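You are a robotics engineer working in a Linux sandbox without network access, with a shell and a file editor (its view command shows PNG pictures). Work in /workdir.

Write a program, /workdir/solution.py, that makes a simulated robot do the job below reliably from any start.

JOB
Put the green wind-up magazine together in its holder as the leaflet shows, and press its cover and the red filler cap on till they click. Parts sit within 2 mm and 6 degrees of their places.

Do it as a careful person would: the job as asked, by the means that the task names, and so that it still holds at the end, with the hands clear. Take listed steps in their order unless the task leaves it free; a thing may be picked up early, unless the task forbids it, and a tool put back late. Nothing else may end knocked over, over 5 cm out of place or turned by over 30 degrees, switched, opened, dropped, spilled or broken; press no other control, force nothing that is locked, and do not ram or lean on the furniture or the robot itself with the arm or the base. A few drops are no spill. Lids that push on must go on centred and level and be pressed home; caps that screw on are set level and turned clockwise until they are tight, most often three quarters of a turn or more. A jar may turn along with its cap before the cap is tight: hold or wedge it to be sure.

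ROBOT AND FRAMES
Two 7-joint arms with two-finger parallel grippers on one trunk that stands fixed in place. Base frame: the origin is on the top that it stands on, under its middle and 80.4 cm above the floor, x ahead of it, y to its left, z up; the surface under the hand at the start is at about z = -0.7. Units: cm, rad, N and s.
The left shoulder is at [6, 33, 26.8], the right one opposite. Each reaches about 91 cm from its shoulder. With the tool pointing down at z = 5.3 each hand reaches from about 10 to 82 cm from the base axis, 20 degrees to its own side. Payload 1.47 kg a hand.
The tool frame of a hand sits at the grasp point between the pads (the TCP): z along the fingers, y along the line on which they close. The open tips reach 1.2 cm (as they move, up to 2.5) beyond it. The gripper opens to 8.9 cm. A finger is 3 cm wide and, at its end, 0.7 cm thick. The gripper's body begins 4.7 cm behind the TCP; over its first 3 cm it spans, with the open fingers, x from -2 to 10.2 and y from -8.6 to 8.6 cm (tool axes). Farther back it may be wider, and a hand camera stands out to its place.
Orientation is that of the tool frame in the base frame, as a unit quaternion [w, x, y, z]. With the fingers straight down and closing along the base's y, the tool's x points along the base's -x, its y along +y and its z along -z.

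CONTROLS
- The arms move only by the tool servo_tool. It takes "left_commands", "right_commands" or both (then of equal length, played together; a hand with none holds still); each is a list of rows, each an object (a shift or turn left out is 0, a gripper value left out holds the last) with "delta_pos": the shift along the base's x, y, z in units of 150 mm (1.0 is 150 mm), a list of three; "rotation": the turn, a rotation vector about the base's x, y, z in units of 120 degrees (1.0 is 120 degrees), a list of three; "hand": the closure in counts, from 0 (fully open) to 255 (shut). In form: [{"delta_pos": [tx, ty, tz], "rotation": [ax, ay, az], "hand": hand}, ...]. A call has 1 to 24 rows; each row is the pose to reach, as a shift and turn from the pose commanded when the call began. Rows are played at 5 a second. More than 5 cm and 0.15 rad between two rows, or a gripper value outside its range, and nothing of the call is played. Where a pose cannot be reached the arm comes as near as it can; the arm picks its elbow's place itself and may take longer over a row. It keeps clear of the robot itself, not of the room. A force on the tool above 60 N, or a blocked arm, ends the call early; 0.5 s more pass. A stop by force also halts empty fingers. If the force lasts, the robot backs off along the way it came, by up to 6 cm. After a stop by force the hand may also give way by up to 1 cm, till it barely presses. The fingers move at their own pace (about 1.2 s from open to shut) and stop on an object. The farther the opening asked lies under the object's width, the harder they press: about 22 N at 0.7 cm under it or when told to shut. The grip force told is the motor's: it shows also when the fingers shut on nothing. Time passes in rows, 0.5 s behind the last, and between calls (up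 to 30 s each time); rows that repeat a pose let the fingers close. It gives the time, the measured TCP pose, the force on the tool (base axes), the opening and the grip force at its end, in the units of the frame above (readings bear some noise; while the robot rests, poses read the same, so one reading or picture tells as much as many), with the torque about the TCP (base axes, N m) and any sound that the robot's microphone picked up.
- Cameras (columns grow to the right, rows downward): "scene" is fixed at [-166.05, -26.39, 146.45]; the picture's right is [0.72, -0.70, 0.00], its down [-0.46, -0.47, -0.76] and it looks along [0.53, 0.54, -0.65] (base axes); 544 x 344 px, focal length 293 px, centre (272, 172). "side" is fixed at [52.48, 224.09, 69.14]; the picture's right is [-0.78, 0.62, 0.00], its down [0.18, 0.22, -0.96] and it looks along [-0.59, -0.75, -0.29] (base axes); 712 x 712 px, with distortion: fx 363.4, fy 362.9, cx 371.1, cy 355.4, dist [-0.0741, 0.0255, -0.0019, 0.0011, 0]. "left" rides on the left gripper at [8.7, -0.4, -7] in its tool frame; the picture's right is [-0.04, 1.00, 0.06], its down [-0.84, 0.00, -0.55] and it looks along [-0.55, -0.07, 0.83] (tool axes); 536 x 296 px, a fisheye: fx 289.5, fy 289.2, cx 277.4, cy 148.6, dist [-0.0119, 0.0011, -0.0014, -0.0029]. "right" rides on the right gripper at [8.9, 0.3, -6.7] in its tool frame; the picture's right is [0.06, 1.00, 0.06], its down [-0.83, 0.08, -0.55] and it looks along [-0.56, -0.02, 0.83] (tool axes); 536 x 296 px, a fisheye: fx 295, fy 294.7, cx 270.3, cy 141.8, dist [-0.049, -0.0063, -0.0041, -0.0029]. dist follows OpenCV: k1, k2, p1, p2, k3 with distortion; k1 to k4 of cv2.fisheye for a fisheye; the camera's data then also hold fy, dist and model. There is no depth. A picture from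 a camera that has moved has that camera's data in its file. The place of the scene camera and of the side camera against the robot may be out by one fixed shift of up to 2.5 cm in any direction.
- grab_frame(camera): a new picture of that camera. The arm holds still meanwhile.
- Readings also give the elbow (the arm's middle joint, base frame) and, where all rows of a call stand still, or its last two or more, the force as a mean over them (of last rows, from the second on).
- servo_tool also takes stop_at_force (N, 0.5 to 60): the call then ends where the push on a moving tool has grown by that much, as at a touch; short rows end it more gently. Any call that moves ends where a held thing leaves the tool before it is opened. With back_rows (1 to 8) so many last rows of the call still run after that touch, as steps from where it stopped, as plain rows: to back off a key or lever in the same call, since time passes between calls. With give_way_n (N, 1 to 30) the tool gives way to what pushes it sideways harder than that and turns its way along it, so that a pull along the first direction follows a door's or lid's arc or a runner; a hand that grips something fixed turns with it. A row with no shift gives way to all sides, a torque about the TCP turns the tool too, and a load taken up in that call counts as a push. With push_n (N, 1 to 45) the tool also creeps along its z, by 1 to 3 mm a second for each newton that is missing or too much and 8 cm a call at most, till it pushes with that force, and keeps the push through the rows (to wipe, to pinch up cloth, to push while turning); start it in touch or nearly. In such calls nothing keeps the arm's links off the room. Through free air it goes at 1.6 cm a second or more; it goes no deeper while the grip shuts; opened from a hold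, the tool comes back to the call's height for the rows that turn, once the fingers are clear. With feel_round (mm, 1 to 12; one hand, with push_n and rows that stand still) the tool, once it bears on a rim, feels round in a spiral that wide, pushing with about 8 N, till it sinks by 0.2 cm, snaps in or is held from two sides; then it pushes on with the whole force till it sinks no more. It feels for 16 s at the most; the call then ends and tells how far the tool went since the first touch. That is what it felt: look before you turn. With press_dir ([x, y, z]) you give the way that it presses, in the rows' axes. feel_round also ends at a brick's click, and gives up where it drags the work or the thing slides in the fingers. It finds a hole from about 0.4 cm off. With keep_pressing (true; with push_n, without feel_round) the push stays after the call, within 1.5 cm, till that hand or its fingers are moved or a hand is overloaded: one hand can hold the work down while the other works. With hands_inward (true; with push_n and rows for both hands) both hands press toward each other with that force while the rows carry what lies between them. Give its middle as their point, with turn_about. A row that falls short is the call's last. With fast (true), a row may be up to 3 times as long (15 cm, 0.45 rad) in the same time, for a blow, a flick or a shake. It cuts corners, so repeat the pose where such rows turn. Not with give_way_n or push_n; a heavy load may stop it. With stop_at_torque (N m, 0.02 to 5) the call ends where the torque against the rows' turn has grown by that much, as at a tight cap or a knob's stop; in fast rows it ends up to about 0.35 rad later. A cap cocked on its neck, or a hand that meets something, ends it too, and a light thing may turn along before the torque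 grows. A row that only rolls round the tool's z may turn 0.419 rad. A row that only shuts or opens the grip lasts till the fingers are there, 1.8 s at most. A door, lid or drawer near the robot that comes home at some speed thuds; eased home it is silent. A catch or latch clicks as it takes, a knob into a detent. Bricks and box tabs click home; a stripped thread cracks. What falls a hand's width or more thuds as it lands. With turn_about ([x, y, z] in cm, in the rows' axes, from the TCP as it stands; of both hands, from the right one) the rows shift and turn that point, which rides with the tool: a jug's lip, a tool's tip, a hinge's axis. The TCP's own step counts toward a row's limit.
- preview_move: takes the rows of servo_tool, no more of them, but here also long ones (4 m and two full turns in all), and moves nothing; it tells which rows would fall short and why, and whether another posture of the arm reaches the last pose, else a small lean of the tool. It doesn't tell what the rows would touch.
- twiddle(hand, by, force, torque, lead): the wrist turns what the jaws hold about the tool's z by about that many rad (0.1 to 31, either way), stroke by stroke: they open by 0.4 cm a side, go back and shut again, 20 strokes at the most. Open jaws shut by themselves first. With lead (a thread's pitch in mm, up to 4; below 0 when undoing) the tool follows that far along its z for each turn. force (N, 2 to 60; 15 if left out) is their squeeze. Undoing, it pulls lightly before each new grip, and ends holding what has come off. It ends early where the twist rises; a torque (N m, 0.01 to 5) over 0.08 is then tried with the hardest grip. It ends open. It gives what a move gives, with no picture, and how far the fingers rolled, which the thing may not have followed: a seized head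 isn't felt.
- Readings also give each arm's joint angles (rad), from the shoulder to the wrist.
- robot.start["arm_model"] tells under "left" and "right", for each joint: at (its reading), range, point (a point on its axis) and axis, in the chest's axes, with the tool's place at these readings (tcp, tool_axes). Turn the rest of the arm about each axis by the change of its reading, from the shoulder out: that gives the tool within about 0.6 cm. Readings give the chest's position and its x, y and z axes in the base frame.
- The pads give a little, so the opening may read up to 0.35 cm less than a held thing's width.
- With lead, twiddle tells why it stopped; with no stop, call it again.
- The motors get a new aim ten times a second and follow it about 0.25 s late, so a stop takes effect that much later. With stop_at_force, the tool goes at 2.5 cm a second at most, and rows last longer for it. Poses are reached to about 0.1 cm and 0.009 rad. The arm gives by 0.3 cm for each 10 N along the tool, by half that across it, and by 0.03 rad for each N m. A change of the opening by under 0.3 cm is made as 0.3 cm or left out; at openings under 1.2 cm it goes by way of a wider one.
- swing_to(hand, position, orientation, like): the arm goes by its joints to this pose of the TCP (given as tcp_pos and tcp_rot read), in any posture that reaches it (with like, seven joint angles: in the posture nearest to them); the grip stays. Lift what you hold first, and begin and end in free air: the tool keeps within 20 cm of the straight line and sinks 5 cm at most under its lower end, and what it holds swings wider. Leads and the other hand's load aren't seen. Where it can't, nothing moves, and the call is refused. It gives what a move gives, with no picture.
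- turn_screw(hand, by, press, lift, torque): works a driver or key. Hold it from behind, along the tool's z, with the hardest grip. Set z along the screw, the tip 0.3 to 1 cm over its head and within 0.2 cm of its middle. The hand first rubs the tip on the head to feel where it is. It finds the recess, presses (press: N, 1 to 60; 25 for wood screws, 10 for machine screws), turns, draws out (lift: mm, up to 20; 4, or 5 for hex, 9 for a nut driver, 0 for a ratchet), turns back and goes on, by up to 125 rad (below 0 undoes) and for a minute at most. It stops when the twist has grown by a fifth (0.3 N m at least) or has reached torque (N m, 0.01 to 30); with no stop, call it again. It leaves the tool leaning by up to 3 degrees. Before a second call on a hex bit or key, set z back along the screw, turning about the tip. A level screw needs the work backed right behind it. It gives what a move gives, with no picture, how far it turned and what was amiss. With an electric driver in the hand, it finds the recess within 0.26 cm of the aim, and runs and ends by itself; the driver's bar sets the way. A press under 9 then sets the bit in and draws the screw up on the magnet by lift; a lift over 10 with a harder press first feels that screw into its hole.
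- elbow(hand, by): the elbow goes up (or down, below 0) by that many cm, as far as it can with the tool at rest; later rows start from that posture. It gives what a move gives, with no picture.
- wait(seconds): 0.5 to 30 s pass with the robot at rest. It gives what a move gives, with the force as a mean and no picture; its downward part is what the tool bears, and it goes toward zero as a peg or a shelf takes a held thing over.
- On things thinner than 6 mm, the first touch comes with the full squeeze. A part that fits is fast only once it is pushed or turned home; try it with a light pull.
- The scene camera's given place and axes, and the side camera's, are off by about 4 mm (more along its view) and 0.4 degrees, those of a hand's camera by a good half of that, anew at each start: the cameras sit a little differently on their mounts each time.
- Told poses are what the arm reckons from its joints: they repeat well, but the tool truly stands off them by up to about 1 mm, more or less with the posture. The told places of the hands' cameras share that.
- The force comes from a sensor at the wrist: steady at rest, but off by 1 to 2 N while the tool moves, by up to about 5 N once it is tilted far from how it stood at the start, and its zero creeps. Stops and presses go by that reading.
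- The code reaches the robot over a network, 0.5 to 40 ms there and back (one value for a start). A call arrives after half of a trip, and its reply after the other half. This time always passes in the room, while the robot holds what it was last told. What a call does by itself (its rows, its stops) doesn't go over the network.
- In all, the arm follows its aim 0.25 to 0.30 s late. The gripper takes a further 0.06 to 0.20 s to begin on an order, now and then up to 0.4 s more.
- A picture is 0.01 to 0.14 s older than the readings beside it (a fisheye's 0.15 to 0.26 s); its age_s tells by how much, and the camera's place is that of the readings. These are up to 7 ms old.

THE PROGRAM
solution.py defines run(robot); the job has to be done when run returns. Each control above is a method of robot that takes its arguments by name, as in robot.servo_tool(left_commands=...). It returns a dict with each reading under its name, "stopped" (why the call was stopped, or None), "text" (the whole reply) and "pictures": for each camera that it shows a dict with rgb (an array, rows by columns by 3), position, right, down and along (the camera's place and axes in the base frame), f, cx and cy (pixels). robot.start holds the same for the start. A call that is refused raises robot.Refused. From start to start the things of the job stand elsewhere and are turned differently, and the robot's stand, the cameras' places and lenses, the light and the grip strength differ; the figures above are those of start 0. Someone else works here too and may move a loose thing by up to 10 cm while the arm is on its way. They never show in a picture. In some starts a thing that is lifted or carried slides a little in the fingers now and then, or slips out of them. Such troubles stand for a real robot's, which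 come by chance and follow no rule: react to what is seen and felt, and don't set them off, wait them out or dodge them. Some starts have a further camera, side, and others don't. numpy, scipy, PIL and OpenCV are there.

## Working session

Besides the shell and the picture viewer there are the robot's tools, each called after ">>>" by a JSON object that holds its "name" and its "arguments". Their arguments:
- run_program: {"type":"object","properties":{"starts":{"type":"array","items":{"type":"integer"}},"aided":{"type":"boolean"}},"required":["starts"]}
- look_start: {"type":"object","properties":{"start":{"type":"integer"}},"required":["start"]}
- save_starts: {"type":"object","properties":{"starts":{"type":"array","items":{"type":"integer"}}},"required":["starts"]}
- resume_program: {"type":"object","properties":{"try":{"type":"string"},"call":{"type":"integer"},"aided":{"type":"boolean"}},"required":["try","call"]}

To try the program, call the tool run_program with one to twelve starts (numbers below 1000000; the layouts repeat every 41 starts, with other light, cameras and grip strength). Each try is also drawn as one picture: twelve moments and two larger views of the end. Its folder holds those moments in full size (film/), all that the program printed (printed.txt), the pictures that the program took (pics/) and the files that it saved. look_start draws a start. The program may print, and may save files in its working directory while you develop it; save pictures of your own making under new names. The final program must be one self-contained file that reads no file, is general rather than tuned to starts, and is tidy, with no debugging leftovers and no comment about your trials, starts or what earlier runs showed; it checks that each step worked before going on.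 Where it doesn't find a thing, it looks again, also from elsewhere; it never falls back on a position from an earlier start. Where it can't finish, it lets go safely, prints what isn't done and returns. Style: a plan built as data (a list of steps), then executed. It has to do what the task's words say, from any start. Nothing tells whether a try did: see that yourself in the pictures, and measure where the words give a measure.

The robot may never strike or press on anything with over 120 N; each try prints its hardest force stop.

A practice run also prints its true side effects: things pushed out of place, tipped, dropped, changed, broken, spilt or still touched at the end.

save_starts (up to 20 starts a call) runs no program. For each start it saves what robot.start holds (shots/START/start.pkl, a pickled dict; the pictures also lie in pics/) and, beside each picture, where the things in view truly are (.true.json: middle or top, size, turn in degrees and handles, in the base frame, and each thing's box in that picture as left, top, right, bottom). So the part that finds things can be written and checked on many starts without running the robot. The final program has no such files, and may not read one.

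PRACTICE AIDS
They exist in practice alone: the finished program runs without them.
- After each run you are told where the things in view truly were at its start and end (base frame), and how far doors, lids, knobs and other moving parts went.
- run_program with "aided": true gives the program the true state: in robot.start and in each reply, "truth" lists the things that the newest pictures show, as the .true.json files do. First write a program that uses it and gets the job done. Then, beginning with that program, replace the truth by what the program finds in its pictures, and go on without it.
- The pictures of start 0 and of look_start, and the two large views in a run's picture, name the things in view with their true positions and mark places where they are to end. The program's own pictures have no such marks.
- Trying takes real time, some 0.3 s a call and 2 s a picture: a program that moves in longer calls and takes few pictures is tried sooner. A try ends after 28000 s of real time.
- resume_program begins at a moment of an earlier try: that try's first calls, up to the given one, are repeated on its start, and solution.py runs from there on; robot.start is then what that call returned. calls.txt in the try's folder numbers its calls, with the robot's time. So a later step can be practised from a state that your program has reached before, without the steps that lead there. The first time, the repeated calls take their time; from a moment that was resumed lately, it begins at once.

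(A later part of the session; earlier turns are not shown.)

```bash
cd /workdir; cat src/i_job.py
```

```text
# ---------------------------------------------------------------- assembling

@dataclass
class Seat:
    """A part's place in the shell's frame, and how the fingers fit in beside it there."""
    at: tuple
    depth: float               # of the finger tips under the part's top
    slack: float               # a part that stops higher than this has missed its seat
    grips: tuple = ((0, 0),)   # headings of the fingers' width, and offsets along it
    proud: float = 0.0         # how much higher it rests till it is pressed home
    lead: float = 0.0          # how far in front of its stop it is lowered, to be pushed back against that

    def goal(self, size):
        return Pose(np.add(self.at, (self.lead, 0, 0)) * size[[0, 0, 1]], np.eye(3))


SEATS = {
    SHELL: Seat((0, 0, 0), -0.05, 0.17),
    DRUM: Seat((*PINS[1], BED), 0.8, 1.2, ((0, 0), (-0.7, 0))),
    WHEEL: Seat((*PINS[0], BED), 0.9, 1.2, ((0, 0), (0.6, -0.55), (-0.6, -0.55))),
    IDLER: Seat((*PINS[2], BED), 0.8, 1.2, ((-0.4, 0.55),)),
    FEED: Seat((*PINS[3], BED), 0.8, 1.2, ((0.5, 0), (1.1, 0.55), (-0.1, 0.55))),
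    TUBE: Seat((5.82, 1.75, BED), 0.95, 0.3, lead=0.15),
    BALLAST: Seat((5.48, -0.85, BED), 0.8, 0.3, ((np.pi / 2, 0),)),
    COVER: Seat((0.05, -0.02, RIM), 1.3, 0.22, proud=0.2),
    CAP: Seat((*FILLER_HOLE, RIM + COVER.top - 0.36), 0.85, 0.6, ((0, 0), (np.pi / 2, 0)), proud=0.2)}
NUDGES = ((0, -0.08), (0, 0.08), (0.1, 0), (-0.1, 0), (0, 0.16), (0, -0.16), (0.18, -0.05), (-0.18, -0.05), (0.16, 0.08))
# Leans of the hand that takes a toppled part, the turns that it can make from there, and the most room that each counts for.
RIGHTINGS = ((0.95, 1.57, np.inf), (0.65, 1.57, 2.0), (0.35, 1.3, 1.2), (0.01, 1.15, 0.9), (-0.4, 0, 0.5), (-0.8, 0, 0.4))
WIDE_PLAY, CLOSE_PLAY = 1.4, 0.55  # of the open fingers round a part, on the bench and in the magazine


@dataclass
class Grip(Pose):
    """The tool's pose in a part's frame, and the width between the fingers."""
    width: float


@dataclass
class Move:
    """A part's move; the goal is in the holder's frame."""
    arm: Arm
    part: Thing
    grip: Grip
    goal: Pose
    into_seat: bool

    @property
    def held(self):
        """The part where the fingers now have it."""
        return self.part.moved_to(self.arm.pose.carry(self.grip.inverse()))


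def width_across(part, axes, solids=1):
    """The width of the part's first solids between the fingers of a tool that has these axes in the part's frame."""
    way = np.abs(axes[:2, 1]).argmax()
    return -2 * min(solid.low[way] for solid in part.shape.solids[:solids]) * part.state[SCALE]


def tip_height(tool, opening):
    """The height of the lowest corner of the finger tips."""
    return tool.world(tip_reach(opening) * UP)[2] - abs(tool.axes[2, :2]) @ (1.5, opening / 2)


def hang(part, grip, tool):
    """How far the held part or a finger tip hangs under the TCP of the tool."""
    return tool.position[2] - min(tip_height(tool, grip.width), part.moved_to(tool.carry(grip.inverse())).underside())


def hand_height(tool):
    """The height of the lowest point of the gripper's body and camera."""
    return (hand_spheres(tool, 0) @ (0, 0, 1, -1)).min()


def top_grip(part, heading, depth, offset=0.0, pitch=0.0):
    """The grip with the middle of the tips' edge `depth` under the part's top."""
    axes = tool_axes(heading, pitch)
    tips, width = np.r_[offset * axes[:2, 0], (part.shape.top - depth) * part.state[STRETCH]], width_across(part, axes)
    return Grip(tips - tip_reach(width) * axes[:, 2], axes, width)


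def deep_grip(part, heading, off_centre, pitch):
    """The size of the patch held, and the grip, with the tips as deep as the bench and a round part's disc allow."""
    shape, edge = part.shape, np.linspace(-1.5, 1.5, 61)
    flat = 0.03 if shape.turns == ROUND else min(1.5, width_across(part, tool_axes(heading + np.pi / 2)) / 2)
    offset = off_centre * (1.1 + flat)
    along, rise = (offset + edge) * np.cos(pitch), edge * np.sin(pitch)
    ground = np.full(len(edge), 0.3)
    if shape.turns == ROUND:
        hub, disc = shape.solids[:2]
        ground[along ** 2 < 1.2 * (disc.radius ** 2 - hub.radius ** 2)] = disc.high[2] + 0.17
    depth = shape.top - (ground - rise).max()
    patch = min(depth - rise[abs(along) <= flat].min(), flat + along[-1], flat - along[0])
    return patch, top_grip(part, heading, depth, offset, pitch)


def any_grips(part):
    """All grips on the part's top, leaning ones too. Each comes with its worth, and the part's pose on a place on the bench."""
    headings = {ROUND: 24, 2: 4, 1: 2 if part.shape is COVER else 4}[part.shape.turns]
    headings, upright = 2 * np.pi * np.arange(headings) / headings, Pose(np.zeros(3), np.eye(3))
    for pitch, off_centre, heading in product((0, 0.25, -0.25, -0.5, 0.5, 0.75), (0, 0.5, -0.5, 1, -1), headings):
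        patch, grip = deep_grip(part, heading, off_centre, pitch)
        if patch > 0.3:
            yield 4 * patch, grip, upright
    for offset, heading in product((0, 0.55, -0.55), headings):
        yield np.inf, top_grip(part, heading, SEATS[part.shape].depth, offset), upright
    if part.shape is COVER:  # beside the holder, a finger has to stay over its plate and between its blocks
        for offset, heading in product((0, 1.5, -1.5, 3, -3, 4.5, -4.5), headings):
            yield 0.8, top_grip(part, heading, COVER.top - PLATE - 0.16, offset), upright


def righting_grips(part):
    """Grips on a toppled part, across a level axis about which the hand can then turn it toward its next better lie.

    Each comes with its worth, and with the part's pose over a place on the bench after that turn.
    """
    if not part.toppled:
        return
    shape, axes = part.shape, part.pose.axes
    way, held = np.cross(axes[:, 2], UP), shape.solids[:2][-1]
    if shape.turns < ROUND:
        hinges = np.outer((1, -1), axes[:, int(abs(axes[2, 0]) > 0.7)])
    else:
        hinges = COMPASS[::6] @ axes[:, :2].T if part.tilt > 2.9 else [unit(way)]
    needed = part.tilt - max(tilt for tilt in shape.tilts if tilt < part.tilt - 0.5)
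    centre = part.world((held.low + held.high) / 2 * UP)
    for (lean, swing, worth), clear, hinge, side in product(RIGHTINGS, (0.2, 0.6), hinges, (1, -1)):
        down = turn(-lean * hinge) @ unit(hinge[2] * hinge - UP)
        width = np.cross(side * hinge, down)
        offset = min((centre[2] - part.underside() - clear + 0.4 * down[2]) / abs(width[2]) - 1.5, 0.6)
        if hinge @ way < -0.25 or offset < -1.4:
            continue
        tool = Pose(centre - offset * np.sign(width[2]) * width, np.c_[width, side * hinge, down])
        grip = part.pose.inverse().carry(tool)
        opening = width_across(part, grip.axes, solids=2)
        grip = Grip(grip.backed_off(tip_reach(opening) - 0.4).position, grip.axes, opening)
        tool = Pose(np.zeros(3), turn(min(swing, needed) * hinge) @ axes).carry(grip)
        tool = tool.at_height(hang(part, grip, tool))
        if hand_height(tool) > 0.5:
            yield worth + 0.2 - clear, grip, tool.carry(grip.inverse())


def rough_grips(part):
    """Grips from above on a toppled part, however it lies; they serve to fetch it out of a corner."""
    if not part.toppled:
        return
    lie = Pose((part.position[2] - part.underside()) * UP, part.pose.axes)
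    points = part.spheres()[:, :3] - part.middle
    for pitch, heading, offset in product((0, 0.25, -0.25, -0.5, 0.5), np.radians(np.arange(0, 360, 15)), (0, 0.7, -0.7)):
        axes = tool_axes(heading, pitch)
        across = points @ axes[:, 1]
        tips = part.middle + (across.min() + across.max()) / 2 * axes[:, 1] + offset * axes[:, 0]
        tips[2] = max(part.underside() + 0.25 + 1.5 * abs(axes[2, 0]), tips[2] - 0.7)
        grip = part.pose.inverse().carry(Pose(tips, axes).backed_off(tip_reach(0)))
        if np.ptp(across) < 4.5:
            yield 0.45 - 0.05 * np.ptp(across) - 0.2 * abs(offset), Grip(grip.position, grip.axes, np.ptp(across)), lie


class Job(Bench):
    """The steps of the assembly."""

    def __init__(self, robot):
        super().__init__(robot)
        self.carrying = None
        self.clicks_before = {}

    @property
    def clicks(self):
        return sum(arm.clicks for arm in self.arms)

    @property
    def carry_level(self):
        """The height at which a part's foot passes over the magazine."""
        return self.shell.world((RIM + COVER.top if COVER in self.fitted else BED + DRUM.top) * UP)[2] + 1.1

    def play(self, pose):
        return CLOSE_PLAY if self.holder.covers(pose.position, 2) else WIDE_PLAY

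    def room_to_grip(self, arm, part, pose, grip):
        """The room that arm and fingers have to take or leave the part in that pose."""
        tool, opening = pose.carry(grip), grip.width + self.play(pose)
        tips = tip_spheres(tool, opening)
        if hand_height(tool) < self.level + 0.4 or tip_height(tool, grip.width) < self.ground(pose) - 0.1:
            return -np.inf
        if self.holder.hides(np.vstack([tips, tip_spheres(tool, grip.width)])[:, :3] - 0.25 * UP, tool.position + 50 * UP, 0.2).any():
            return -np.inf
        room = self.space.room_at(arm, [tool, tool.shifted(4 * UP), tool.backed_off(9)], opening)
        if part.toppled and room > -np.inf:
            _, _, _, _, roll, bend, _ = arm.posture(tool)
            room = min(room, max(0.3, 1 + 5 * bend * np.cos(roll)))  # a straight wrist cannot turn freely
        near = [other.spheres() for other in self.others(part.shape)
                if room > -np.inf and np.linalg.norm(other.position - pose.position) < 25]
        if not near:
            return room
        gap = gap_between(np.vstack([tips, hand_spheres(tool, opening)]), np.vstack(near))
        return min(room, max(6 * gap, gap))

    def seat_grips(self, part):
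        """For either arm and way round: the room at the part's seat, the arm, and the grip that fits in best there."""
        def offers(arm):
            for (pitch, worth), (heading, offset) in product(LEANS.items(), seat.grips):
                grip = top_grip(part, heading + flip * np.pi, seat.depth - 1.2 * abs(pitch), offset * (-1) ** flip, pitch)
                tool = self.holder.pose.carry(seat.goal(part.size)).carry(grip)
                yield min(worth, self.space.room_at(arm, [tool, tool.shifted(3 * UP)], grip.width)), grip

        seat, grips = SEATS[part.shape], []
        for arm, flip in product(self.arms, (0, 1)):
            if arm is not self.too_far:
                grips.append(self.choose(offers, [arm]))
        return grips

    def direct_move(self, part, grips):
        """The room, the arm and the move with which the part is best taken by one of these grips and seated."""
        def offers(arm):
            for seat_room, _, grip in (entry for entry in grips if entry[1] is arm):
                twist = arm.polar(self.holder.pose.carry(goal).carry(grip))[3]
                for same in sorted(alike, key=lambda same: abs(arm.polar(same.pose.carry(grip))[3] - twist)):
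                    room = self.room_to_grip(arm, part, same.pose, grip)
                    yield min(room, seat_room), Move(arm, same, grip, goal, True)
                    if room >= AMPLE:
                        break

        goal, turns = SEATS[part.shape].goal(part.size), part.shape.turns
        alike = [part.moved_to(part.pose.turned(2 * np.pi * step / turns)) for step in range(turns)]
        return self.choose(offers)

    def best_grip(self, part, grips):
        """The room, the arm, and the grip and later lie with which the part is best taken."""
        return self.choose(lambda arm: ((min(worth, self.room_to_grip(arm, part, part.pose, grip)), (grip, lie))
                                        for worth, grip, lie in grips))

    def best_move(self, part):
        """Straight into the seat if there is room for that; else to a place on the bench from which there is."""
        def room_onward(there, landed):
            if part.toppled and landed.tilt > part.tilt - 0.1:
                return self.best_grip(landed, list(righting_grips(landed)))[0] - 1
            return self.direct_move(there, grips)[0]

        room, move, grips = -np.inf, None, self.seat_grips(part.moved_to(self.holder.pose))
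        if not self.perched(part.pose):
            room, _, move = self.direct_move(part, grips)
        other_grips = [*righting_grips(part), *any_grips(part), *rough_grips(part)] if room < 0.9 else []
        reach, arm, choice = self.best_grip(part, other_grips)
        if reach > max(room + 0.3, -1):
            wanted = min(np.clip(reach, 0.8, 1.5), max(seat_room for seat_room, _, _ in grips))
            for there in self.free_places(part):
                if room + 0.3 >= wanted:
                    break
                grip, goal = choice[0], there.pose.carry(choice[1])
                spare = min(wanted, self.room_to_grip(arm, part, goal, grip))
                if spare > room + 0.3:
                    spare = min(spare, room_onward(there, part.moved_to(goal)))
                if spare > room + 0.3:
                    room, move = spare, Move(arm, part, grip, self.holder.pose.inverse().carry(goal), False)
        if room < -1:
            self.too_far = None
            self.lift_bars()
            raise Trouble(f"no hand has room to take the {part.shape.name}")
        return move

    def calibrate_cameras(self):
        moves = [self.direct_move(part, self.seat_grips(part)) for part in self.loose.values()]
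        for arm in dict.fromkeys(arm for room, arm, _ in moves if room > 0):
            self.calibrate(arm)

    def check_hold(self):
        move = self.carrying
        if move.arm.opening < move.grip.width - 0.5:
            self.carrying = None
            self.loose[move.part.shape] = move.part.moved_to(move.held.pose.at_height(self.level))
            self.upset.add(move.part.shape)
            raise Trouble(f"the {move.part.shape.name} is not in the fingers")

    def sight_part(self, part, views):
        """Measures the part in the pictures that the hand takes on its way down to it."""
        around, expected = self.others(part.shape), part.moved_to(part.pose)
        if len(views) == 1:
            measure(views, part, around)
        refine(views, part, around)
        # From close by the part lies in the hand's shadow.
        if support(views[-1:], part, around) < (0.18 if len(views) == 1 else 0.08):
            self.refuted.append(expected)
            raise Trouble(f"the {part.shape.name} is not where it was seen")

    def pick(self, move):
        arm, part = move.arm, move.part
        opening, views = move.grip.width + self.play(part.pose), []
        if self.holder.covers(part.middle, 1):
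            self.upset.add(SHELL)
        arm.set_opening(opening)
        if not self.travel(arm, part.pose.carry(move.grip.backed_off(9))):
            raise Trouble(f"there is no way to the {part.shape.name}")
        for height in (3.0, 2.0):
            views.append(arm.look())
            self.sight_part(part, views)
            if not arm.slide(part.pose.carry(move.grip.backed_off(height)), 0.5, stop_at_force=6):
                arm.barred.append(part.pose.carry(move.grip))
                arm.slide(views[0].tool)
                raise Trouble(f"the hand could not get down to the {part.shape.name}")
        if arm.lower(part.pose.carry(move.grip), 0.0) < 0.3:
            arm.set_opening(0)
        body = part.shape.solids[0]
        least = (body.high - body.low)[np.abs(move.grip.axes[:2, 1]).argmax()] * part.state[SCALE]
        if not (0.8 if part.toppled else least - 0.3) < arm.opening < move.grip.width + 0.3:
            arm.barred.append(part.pose.carry(move.grip))
            if arm.opening < 0.3:
                self.refuted.append(part)
            else:
                self.upset.add(part.shape)
            if part.shape not in self.upset:
                del self.loose[part.shape]
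            arm.set_opening(max(opening, arm.opening + CLOSE_PLAY))
            raise Trouble(f"the fingers could not close on the {part.shape.name}")
        if move.into_seat:
            self.measure_grip(move)
        if not part.toppled and part.shape is not SHELL:
            self.upset.discard(part.shape)
        self.carrying, move.grip.width = move, arm.opening + 0.05
        self.lift(move)
        self.check_hold()

    def lift(self, move):
        move.arm.rise(self.carry_level + hang(move.part, move.grip, move.arm.aim), 1.0)

    def measure_grip(self, move):
        """Notes how the part lies in the fingers, which have squared it and centred it between them."""
        view, part = move.arm.look(), move.part
        squared = view.tool.carry(move.grip.inverse())
        along = np.cross(view.tool.axes[:, 1], UP)
        position = squared.position + along * (along @ (part.position - squared.position))
        part.state[[X, Y, YAW]] = *position[:2], turn_between(np.eye(3), squared.axes)[2]
        fit([view], [part], part.free(0.02, X, Y), (3, 2, 1.5), self.others(part.shape))
        move.grip = Grip(part.pose.local(view.tool.position), part.pose.axes.T @ view.tool.axes, move.grip.width)
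        self.loose[part.shape] = part

    def carry(self, move, tool):
        arrived = self.travel(move.arm, tool, move.grip.local(move.part.pose.local(move.part.spheres()[:, :3])))
        self.check_hold()
        if not arrived:
            raise Trouble(f"there is no way to carry the {move.part.shape.name}")

    def let_go(self, move):
        """Opens the fingers and leaves the part where it is."""
        self.loose[move.part.shape], self.carrying = move.held, None
        move.arm.set_opening(move.grip.width + self.play(move.held.pose))
        self.lift(move)

    def put_down(self, move, pose):
        tool = pose.carry(move.grip)
        self.carry(move, tool.at_height(self.carry_level + hang(move.part, move.grip, tool)))
        higher = move.arm.lower(tool, 0.6, 1.0)
        self.check_hold()
        if higher > 1.2:
            raise Trouble(f"something lies where the {move.part.shape.name} was to go")
        self.let_go(move)
        self.loose[move.part.shape].merit = float(not move.part.toppled)

    def sight_holder(self, view, around):
        """Corrects the holder's place for the arm's error in its present posture."""
        things = [self.holder] if SHELL in self.loose else [self.holder, self.shell]
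        fit([view], things, self.holder.free(0.1, X, Y) + self.holder.free(0.01, Z, YAW), (4, 3, 2, 1.5), around)

    def allow_for_slide(self, move, view):
        """Notes it if the part has slid down in the fingers."""
        held = move.held
        slide = max(np.arange(0, 1.0, 0.05), key=lambda slide: support([view], held.moved_to(held.pose.shifted(-slide * UP)), ()))
        if slide > 0.17:
            move.grip.position += slide * UP

    def line_up(self, move):
        """Brings the part over its seat, by way of a place from which the camera sees the shell."""
        def over_seat():
            return self.holder.pose.carry(move.goal).at_height(self.carry_level).carry(move.grip)

        arm, shape = move.arm, move.part.shape
        asides = ((-2, 7.5, 0), (-2, -7.5, 0), (0, 0, 0)) if shape in (SHELL, COVER) else ((-4, 0, 0), (-2, 0, 0), (0, 0, 0))
        lookouts = [over_seat().shifted(over_seat().axes @ aside) for aside in asides]
        self.carry(move, max(lookouts, key=lambda pose: min(1.0, self.space.room_at(arm, [pose], arm.opening))))
        view = arm.look()
        self.allow_for_slide(move, view)
        self.sight_holder(view, [*self.others(shape), move.held])
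        arm.slide(over_seat(), 1.0)
        self.check_hold()

    def insert(self, move):
        def goal():
            return self.holder.pose.carry(move.goal).carry(move.grip).shifted(seat.proud * UP)

        def short():
            self.check_hold()
            return arm.pose.position[2] > goal().position[2] + seat.slack and self.clicks == self.clicks_before[shape]

        arm, shape, seat = move.arm, move.part.shape, SEATS[move.part.shape]
        self.clicks_before[shape] = self.clicks
        arm.lower(goal(), 0.5, seat.slack)
        if short():
            self.allow_for_slide(move, arm.look())
        if short() and shape.turns == ROUND:
            arm.feel_round()
        for nudge in NUDGES:
            if short():
                nudged = goal().shifted(self.holder.pose.axes[:, :2] @ nudge)
                arm.rise(arm.aim.position[2] + 0.3)
                arm.slide(nudged.at_height(arm.aim.position[2]))
                arm.lower(nudged, 0.5, np.inf)
        if short():
            self.upset.add(SHELL)
            raise Trouble(f"the {shape.name} did not go in")
        if seat.lead:
            arm.slide(arm.aim.shifted(-(seat.lead + 0.4) * self.holder.pose.axes[:, 0]), 0.04, stop_at_force=6)
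        if seat.at[:2] in PINS:
            arm.slide(arm.aim.shifted(0.2 * UP))  # or the tips would wedge between the shell's lips as they open
        self.let_go(move)

    def check_seated(self, arm, shape):
        """Feels the height of the part's top, and sees where it lies."""
        seat = SEATS[shape]
        seated = Thing(shape, self.shell.world(np.array(seat.at)), self.holder.state[YAW], self.holder.size)
        higher = self.touch(arm, seated.world(shape.top * UP) + seat.proud * UP, 0.35)
        arm.slide(arm.aim.shifted(6 * UP), 1.0, opening=FULL_OPENING)
        view = arm.look()
        part = self.loose[shape] = seated.moved_to(seated.pose.shifted((higher + seat.proud) * UP))
        self.sight_holder(view, self.things)
        refine([view], part, self.others(shape))
        off, merit = np.hypot(*(self.shell.local(part.position) - seat.at)[:2]), support([view], part, self.things)
        if not -0.3 < higher < 0.2 or merit < 0.1 or (merit > FAIR and off > 0.2):
            self.upset.add(shape)
            raise Trouble(f"the {shape.name} does not sit in its place")
        del self.loose[shape]
        self.fitted[shape] = seated

    def settle_shell(self):
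        """Makes sure that the shell lies in the holder, and sets it back if it has come out along with a part."""
        for _ in range(5):
            shell = self.locate_shell()
            if shell.pose.apart(self.holder.pose) < 0.45:
                self.loose.pop(SHELL, None)
                self.upset.remove(SHELL)
                return
            room, arm, move = self.direct_move(shell, self.seat_grips(shell))
            if room < -1:
                break
            self.calibrate(arm)
            self.pick(move)
            self.line_up(move)
            goal = self.holder.pose.carry(move.grip)
            arm.lower(goal, 0.5)
            for blocks in (0.4, 0.2):  # it may rest on those at its sides, and then on the lower ones at its ends
                self.check_hold()
                if arm.pose.position[2] > goal.position[2] + blocks:
                    arm.feel_round()
            self.let_go(move)
        raise Trouble("the shell does not lie in the holder")

    def push_tube_back(self, arm):
        """Pushes on the nozzle with the edge of the shut fingers: a tube that has crept out stands in the cover's way."""
        outward = self.holder.pose.axes[:, 0]
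        point = self.fitted[TUBE].world(np.array([3.7, 0, 0.8])) + 1.5 * outward
        self.hover(arm, [point + UP], ALL_ROUND[:2])
        if self.touch(arm, point, 0.15) < 0.15:
            arm.slide(arm.aim.shifted(-2 * outward), 0.1, stop_at_force=5)
            arm.slide(arm.aim.shifted(0.5 * outward))
        arm.rise(point[2] + 7)

    def seat(self, shape):
        """Takes the part to its seat, by way of a handier place if need be."""
        for _ in range(5):
            move = self.best_move(self.locate(shape))
            if move.into_seat and SHELL in self.upset and COVER not in self.fitted:
                self.settle_shell()
            if move.into_seat or move.arm in self.holder_for:
                self.calibrate(move.arm)
            if move.into_seat and shape is COVER and shape in self.clicks_before:  # it has been on before
                self.push_tube_back(move.arm)
            if not self.perched(move.part.pose):
                move.part.state[[Z, ROLL, NOD]] = self.level, 0, 0
            self.pick(move)
            if move.into_seat:
                self.line_up(move)
                self.insert(move)
                self.check_seated(move.arm, shape)
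                return
            self.put_down(move, self.holder.pose.carry(move.goal))
        raise Trouble(f"the {shape.name} could not be brought within reach of its seat")

    def press_home(self, shape):
        """Presses on the middle of the part till it clicks. One that would not click is first set on anew."""
        if shape not in self.fitted:
            self.seat(shape)
        arm, top = self.working, self.fitted[shape].world(shape.top * UP)
        self.hover(arm, [top])
        higher = self.touch(arm, top, 0.5)
        for _ in range(3):
            arm.slide(arm.aim, rests=12, push_n=45, press_dir=[0, 0, -1])
            higher = self.touch(arm, top, 0.5)
            if self.clicks > self.clicks_before[shape]:
                break
        arm.rise(top[2] + 6)
        if self.clicks == self.clicks_before[shape]:
            self.loose[shape] = self.fitted.pop(shape)
            raise Trouble(f"the {shape.name} did not click")
        if higher > 0.3:
            raise Trouble(f"the {shape.name} clicked but stands too high")

    def recover(self):
        """Sets what is held down on the bench, and lifts the hand off the work."""
        move = self.carrying
        self.setbacks += 1
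        if move:
            self.lift(move)
            places = (there.pose for there in self.free_places(move.held)
                      if self.room_to_grip(move.arm, move.part, there.pose, move.grip) >= 1.5)
            for pose in chain(islice(places, 3), [move.part.pose]):
                try:
                    self.put_down(move, pose)
                except Trouble as trouble:
                    print(f"Setting it down: {trouble}.")
                if not self.carrying:
                    break
            else:
                move.arm.lower(move.arm.aim.at_height(self.level + move.grip.position[2]), 0.6)
                self.let_go(move)
        if self.working and self.working.aim.position[2] < self.level + 10:
            self.retreat(self.working, self.level + 11 - self.working.aim.position[2])


# ---------------------------------------------------------------- the plan

@dataclass
class Step:
    what: str
    action: callable
    arguments: tuple = ()
    tries: int = 2


PLAN = [
    Step("find the holder", Job.find_holder),
    Step("park the arms", Job.make_room),
    Step("survey the bench", Job.survey),
    Step("calibrate the cameras", Job.calibrate_cameras, tries=3),
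    *[Step(f"seat the {shape.name}", Job.seat, (shape,), 10) for shape in (DRUM, WHEEL, IDLER, FEED, TUBE, BALLAST)],
    Step("lay the cover on", Job.seat, (COVER,), 10),
    Step("press the cover till it clicks", Job.press_home, (COVER,), 6),
    Step("set the filler cap in", Job.seat, (CAP,), 10),
    Step("press the filler cap till it clicks", Job.press_home, (CAP,), 6),
]


def carry_out(job, step, robot):
    job.lift_bars()
    for _ in range(step.tries):
        try:
            step.action(job, *step.arguments)
            return True
        except (Trouble, robot.Refused) as trouble:
            print(f"Trying to {step.what}: {trouble}.")
            job.recover()
    return False


def run(robot):
    job, left = Job(robot), list(PLAN)
    while left and carry_out(job, left[0], robot):
        left.pop(0)
    job.withdraw(least=0.5)
    print("Not done: " + "; ".join(step.what for step in left) + "." if left else "The magazine is assembled.")
```

```bash
cd /workdir; cat src/d_fit.py; cat src/f_space.py
```

```text
# ---------------------------------------------------------------- measuring

def sample(image, pixels, interpolation=cv2.INTER_LINEAR):
    count = pixels.size // 2
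    grid = np.resize(pixels.astype(np.float32), (count // 256 + 1, 256, 2))
    found = cv2.remap(image, grid, None, interpolation, borderMode=cv2.BORDER_REPLICATE)
    return found.reshape(-1, *image.shape[2:])[:count].reshape(pixels.shape[:-1] + image.shape[2:])


def edge_field(image, valid=...):
    """The direction across the edge at each pixel, as a doubled angle; about 1 long where the edge is clear."""
    slopes = cv2.Scharr(image, -1, 1, 0) + 1j * cv2.Scharr(image, -1, 0, 1)
    energy = (np.abs(slopes) ** 2).sum(2)
    field = (slopes ** 2).sum(2) / (energy + 8 * np.median(energy[valid]) + 0.1)
    return np.dstack([field.real, field.imag]).astype(np.float32)


def across_field(along):
    """What `edge_field` reads on edges that run in these directions."""
    x, y = unit(along).T
    return np.c_[y * y - x * x, -2 * x * y]


class View:
    """A picture of a hand camera, with the pose of the hand that took it."""

    def __init__(self, picture, tool, opening, mount_error):
        self.picture, self.tool, self.opening, self.mount_error = picture, tool, opening, mount_error
        self.camera = Pose(np.array(picture["position"], float),
                           np.array([picture["right"], picture["down"], picture["along"]], float).T)
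        colours = np.asarray(picture["rgb"], np.float32)
        self.image = cv2.GaussianBlur(colours / colours.mean(), (0, 0), 0.6)
        self.field = edge_field(self.image)
        self.open = np.pad(np.ones(np.subtract(colours.shape[:2], 10), np.uint8), 5)  # the pixels that count

    @property
    def eye(self):
        return self.camera.world(self.mount_error[:3])

    @cached_property
    def crisp_field(self):
        """The edge field for a coarse search, with the broad slopes of shadows taken out."""
        field = self.field * self.open[..., None]
        return cv2.GaussianBlur(field, (0, 0), 1.2) - 0.8 * cv2.GaussianBlur(field, (0, 0), 4)

    def project(self, points):
        lens = self.picture
        ray = (points - self.eye) @ (self.camera.axes @ turn(self.mount_error[3:]))
        off_axis = np.hypot(ray[..., 0], ray[..., 1]) + 1e-9
        angle = np.minimum(np.arctan2(off_axis, ray[..., 2]), 1.3)
        spread = angle * np.polyval([*lens["dist"][3::-1], 1], angle ** 2) / off_axis
        return ray[..., :2] * spread[..., None] * (lens["f"], lens["fy"]) + (lens["cx"], lens["cy"])

    def blot_out(self, spheres):
        for *centre, radius in spheres:
            away = centre - self.eye
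            ring = COMPASS @ np.linalg.svd(away[None])[2][1:]
            rays = unit(away) * np.sqrt(max(away @ away - radius ** 2, 1)) + radius * ring
            if (unit(rays) @ self.camera.axes[:, 2]).max() > 0.5:
                cv2.fillPoly(self.open, [self.project(self.eye + rays).astype(np.int32)], 0)

    def sees(self, points):
        """Which points are in the picture and not behind the fingers."""
        seen = sample(self.open, self.project(points), cv2.INTER_NEAREST) > 0
        seen &= unit(points - self.eye) @ self.camera.axes[:, 2] > 0.55
        points, eye = self.tool.local(points), self.tool.local(self.eye)
        half, end = self.opening / 2, tip_reach(self.opening)
        for side in (-1, 1):
            seen &= ~Box((-1.5, 1.5), (side * half, side * (half + 1.1)), (end - 5, end)).hides(points, eye, 0.2)
        return seen & ~Box((-1.5, 1.5), (-9, 9), (-15, end - 4.5)).hides(points, eye, 0.2)

    def visible_edges(self, thing, around):
        edges = thing.edges(self.eye)
        points = thing.world(edges[:, 0])
        seen = self.sees(points) & ~thing.hides(points, self.eye)
        for other in around:
            if other is not thing:
                seen &= ~other.hides(points, self.eye, -0.015 if other.shape in (HOLDER, SHELL) else 0.1)
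        return edges[seen]

    def trace(self, thing, edges):
        """The pixels of the edges, and what the edge field should read there."""
        pixels, ahead = (self.project(thing.world(edges[:, 0] + step * edges[:, 1])) for step in (0, 0.01))
        return pixels, across_field(ahead - pixels)

    def match(self, thing, edges, reach, tinted):
        """Searches across each edge; gives the pixels found, the directions searched and weights."""
        pixels, ahead, outside = self.project(thing.world(edges[:, :1] + edges * [[0], [0.01], [0.01]])).swapaxes(0, 1)
        along = unit(ahead - pixels)
        across = along[:, ::-1] * (1, -1)
        across *= np.where(((outside - pixels) * across).sum(1) < 0, -1, 1)[:, None]
        steps = np.arange(-reach - 1.5, reach + 1.6, 0.5)
        lines = pixels[:, None] + steps[:, None] * across[:, None]
        colours = np.mean([sample(self.image, lines + side * along[:, None], cv2.INTER_CUBIC)
                           for side in (-1.2, 0, 1.2)], axis=0)
        if tinted:
            tint = ndimage.gaussian_filter1d(np.log(colours.clip(0) + 0.03) @ thing.shape.tint, 1.5, axis=1)
            slope = (tint[:, :-2] - tint[:, 2:]).clip(0)
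        else:
            level = np.linalg.norm(colours.mean(1), axis=1, keepdims=True) + 0.1
            slope = np.linalg.norm(colours[:, 2:] - colours[:, :-2], axis=2) / level
        steps, triples = steps[2:-2], np.array([slope[:, :-2], slope[:, 1:-1], slope[:, 2:]])
        peaks = triples[1] * (triples.argmax(0) == 1) * np.exp(-(steps / reach) ** 2)
        best = peaks.argmax(1)
        before, peak, after = triples[:, np.arange(len(best)), best]
        offset = steps[best] + (0.25 * (after - before) / (2 * peak - before - after + 1e-9)).clip(-0.25, 0.25)
        return pixels + offset[:, None] * across, across, peaks.any(1) * peak ** 2 / (peak ** 2 + 0.05 ** 2)


def fit(views, things, unknowns, reaches, around=(), tinted=False):
    """Adjusts the unknowns (array, index, doubt) till the things' edges lie on those in the pictures.

    `reaches` are the search widths of the rounds in pixels. Gives the share of the edges that agree.
    """
    def values():
        return np.array([array[index] for array, index, _ in unknowns])

    def misses():
        return np.concatenate([((view.project(thing.world(points)) - pixels) * across).sum(1)
                               for view, thing, points, pixels, across, _ in matches])

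    first, trust = values(), np.array([doubt for _, _, doubt in unknowns]) ** -2.0
    for reach in reaches:
        matches = []
        for view, thing in product(views, things):
            edges = view.visible_edges(thing, {*things, *around})
            edges = edges[edges[:, 2].any(1)] if tinted else edges
            if len(edges):
                matches.append((view, thing, edges[:, 0], *view.match(thing, edges, reach, tinted)))
        if not matches:
            return 0.0
        strength, miss, slopes = np.concatenate([match[-1] for match in matches]), misses(), []
        for array, index, _ in unknowns:
            array[index] += 1e-5
            slopes.append((misses() - miss) / 1e-5)
            array[index] -= 1e-5
        slopes, step = np.array(slopes), np.zeros(len(unknowns))
        for _ in range(8):
            weighted = slopes * strength / (1 + ((miss + step @ slopes) / (0.3 * reach)) ** 2) ** 2
            step = -np.linalg.solve(weighted @ slopes.T + np.diag(trust), weighted @ miss + (values() - first) * trust)
        for (array, index, _), change in zip(unknowns, step):
            array[index] += change
    return float(np.mean(strength * (np.abs(miss + step @ slopes) < 0.7)))


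def support(views, thing, around):
    """How well the pictures' edges run along the thing's: up to 1, and about 0 where it is not."""
    votes = [np.zeros(5)]
    for view in views:
        edges = view.visible_edges(thing, around)
        if len(edges):
            pixels, across = view.trace(thing, edges)
            votes.append((sample(view.field, pixels) * across).sum(1))
    return float(np.concatenate(votes).mean())


def measure(views, part, around, reaches=(12, 8, 5, 3, 2, 1.5)):
    """Refines the place of a part that lies level at about the height it is given."""
    unknowns = part.free(1, X, Y) + part.free(0.03, Z) + part.free(0.2, YAW) * (part.shape.turns < ROUND)
    if part.shape.tint and len(reaches) > 3:
        fit(views, [part], unknowns, reaches[:-2], around, tinted=True)
        reaches = reaches[-3:]
    fit(views, [part], unknowns, reaches, around)


def refine(views, part, around):
    """Measures a part from several first guesses, since its upper and lower edges may be taken for each other."""
    along = np.cross(views[-1].tool.axes[:, 1], UP)
    trials = [part.moved_to(part.pose.shifted(shift * along)) for shift in (0, -0.2, 0.2, -0.4, 0.4)]
    for trial in trials:
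        measure(views, trial, around, (3, 2, 1.5))
    part.state[:] = max(trials, key=lambda trial: support(views, trial, around)).state
# ---------------------------------------------------------------- free space

GRID_CORNER, GRID_SHAPE = np.array([-40, -100, 0]), (140, 220, 46)
TALLEST = 30
AMPLE = 2.5
OVER_KIT = 7.5  # a height above the bench that clears the holder and all parts, which the relief leaves out


def tip_spheres(pose, opening):
    half, end = opening / 2 + 0.4, tip_reach(opening) - 0.4
    spheres = np.vstack([beads([-1.1, side * half, end - up], [1.1, side * half, end - up], 0.45 + 0.1 * up, 4)
                         for side in (-1, 1) for up in (0, 0.8, 2)])
    spheres[:, :3] = pose.world(spheres[:, :3])
    return spheres


def lowest_point(tool, opening, load):
    """The height of the lowest point of the hand and of its load."""
    spheres = np.vstack([hand_spheres(tool, opening), tip_spheres(tool, opening)])
    return np.r_[spheres[:, 2] - spheres[:, 3], tool.world(load)[:, 2]].min()


class Space:
    """Where the arms may go: inside a convex fence, above what stands on the bench and clear of the robot."""

    def __init__(self, arms):
        self.arms, self.fence = arms, np.zeros(len(COMPASS))
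        self.posts = np.vstack([MAST, *map(Arm.pedestal, arms)])
        self.feet = np.array([np.zeros(2), *[arm.shoulder[:2] for arm in arms]])
        for arm in arms:
            self.allow(np.vstack([arm.body(arm.joints), MAST, [*arm.shoulder, 13]]))
        self.set_relief(np.full(GRID_SHAPE[:2], TALLEST), 0.0)

    def other(self, arm):
        return self.arms[arm is self.arms[0]]

    def allow(self, spheres):
        self.fence = np.maximum(self.fence, (spheres[:, :2] @ COMPASS.T + spheres[:, 3:]).max(0))

    def set_relief(self, heights, bench):
        self.heights, self.corner = heights, GRID_CORNER + bench * UP
        solid = np.arange(GRID_SHAPE[2]) <= heights[..., None]
        self.distance = ndimage.distance_transform_edt(~solid) - (ndimage.distance_transform_edt(solid) - 1).clip(0)

    def height_at(self, point):
        return ndimage.map_coordinates(self.heights, (point - self.corner)[:2, None], order=0, mode="nearest")[0]

    def above_relief(self, spheres):
        """The gap to the relief. As that overstates things, gaps under 1 cm only shrink toward 0."""
        cells = (spheres[:, :3] - self.corner).T
        gap = (ndimage.map_coordinates(self.distance, cells, order=1, mode="nearest") - spheres[:, 3]).min()
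        return gap if gap > 1 else 2 / (3 - gap)

    def room(self, arm, postures, opening, load=None):
        """About the least gap that the arm leaves in these postures while the other arm is parked.

        With `load` (points in the tool's frame), these and the finger tips must clear the relief too.
        """
        other, pedestal, least = self.other(arm), arm.pedestal(), np.inf
        fixed = np.vstack([MAST_CORE, other.pedestal(), other.body(other.parking)])
        for joints in postures:
            tool = arm.chain(joints)[2]
            upper, lower = arm.links(joints)
            hand, tips = hand_spheres(tool, opening), tip_spheres(tool, opening)
            outer, whole = np.vstack([lower[4:], hand]), np.vstack([upper, lower, hand])
            if load is not None:
                tips = np.vstack([tips, np.c_[tool.world(load), np.zeros(len(load))]])
                outer = np.vstack([outer, tips])
            inside = (self.fence - whole[:, :2] @ COMPASS.T - whole[:, 3:]).min()
            # Less the margins that the robot keeps from itself, and more where it has turned moves down.
            refusals = max(len(arm.refused[:2]), sum(np.linalg.norm(place - tool.position) < 12 for place in arm.refused))
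            spare = min(gap_between(whole, fixed) - 2 - 0.45 * refusals, gap_between(hand, pedestal) - 2,
                        gap_between(lower[4:], pedestal) + 0.5, gap_between(tips, self.posts) - 0.6)
            least = min(least, AMPLE + 2 * inside, self.above_relief(outer), 0.7 + min(spare, 2 * spare))
        return least

    def sight_gap(self, arm, pose, target):
        """By how much the camera's line of sight to the target passes the robot's posts."""
        return gap_between(beads(pose.world(arm.lens), target + UP, 0, 16), self.posts)

    def room_at(self, arm, poses, opening, load=None):
        postures = []
        for pose in poses:
            postures.append(arm.posture(pose))
            if postures[-1] is None:
                return -np.inf
        return self.room(arm, postures, opening, load)

    def route(self, arm, goal, load):
        """The lowest way to the goal that leaves ample room, else the roomiest: its room and its stops."""
        start, end = arm.polar(arm.aim), arm.polar(goal)
        wanted = min(self.room(arm, [arm.joints], arm.opening, load), self.room_at(arm, [goal], arm.opening, load))
        wanted = min(AMPLE, wanted - 0.12 * abs(wanted) - 0.02)
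        floor = min(self.corner[2] + OVER_KIT, *[lowest_point(tool, arm.opening, load) for tool in (arm.chain(arm.joints)[2], goal)])
        best = -np.inf, []
        for height, bulge in product(np.arange(min(start[2], end[2]), 60, 5), (0, 7, -7, 15, -15)):
            hops = int(max(np.max(np.abs(end - start) / (9, 1.0, np.inf, 7, 0.35)), abs(bulge) / 4)) + 1
            shares = np.linspace(0, 1, hops + 1)
            path = start + shares[:, None] * (end - start)
            path[:, 0] += bulge * np.sin(np.pi * shares)
            path[:, 2] = path[:, 2].clip(height)
            poses = [arm.aim.at_height(height)][:int(height > start[2] + 0.2)]
            poses += [arm.from_polar(*place) for place in path[1:-1]]
            poses += [goal.at_height(height)][:int(height > end[2] + 0.2)] + [goal]
            postures = [arm.posture(pose) for pose in poses]
            if any(joints is None for joints in postures):
                continue
            room = np.inf
            for before, after in zip([arm.joints, *postures], postures):
                way = np.linspace(before, after, int(np.max(np.abs(after - before) * (12, 10, 6, 8, 4, 5, 2.5))) + 2)[1:]
                dip = floor - min(lowest_point(arm.chain(joints)[2], arm.opening, load) for joints in way)
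                room = min(room, self.room(arm, way, arm.opening, load), AMPLE - 6 * (dip - 0.35))
                if room < best[0]:
                    break
            if room > best[0] + 0.03:
                best = room, list(zip(poses, postures))
            if best[0] >= wanted:
                break
        return best
```

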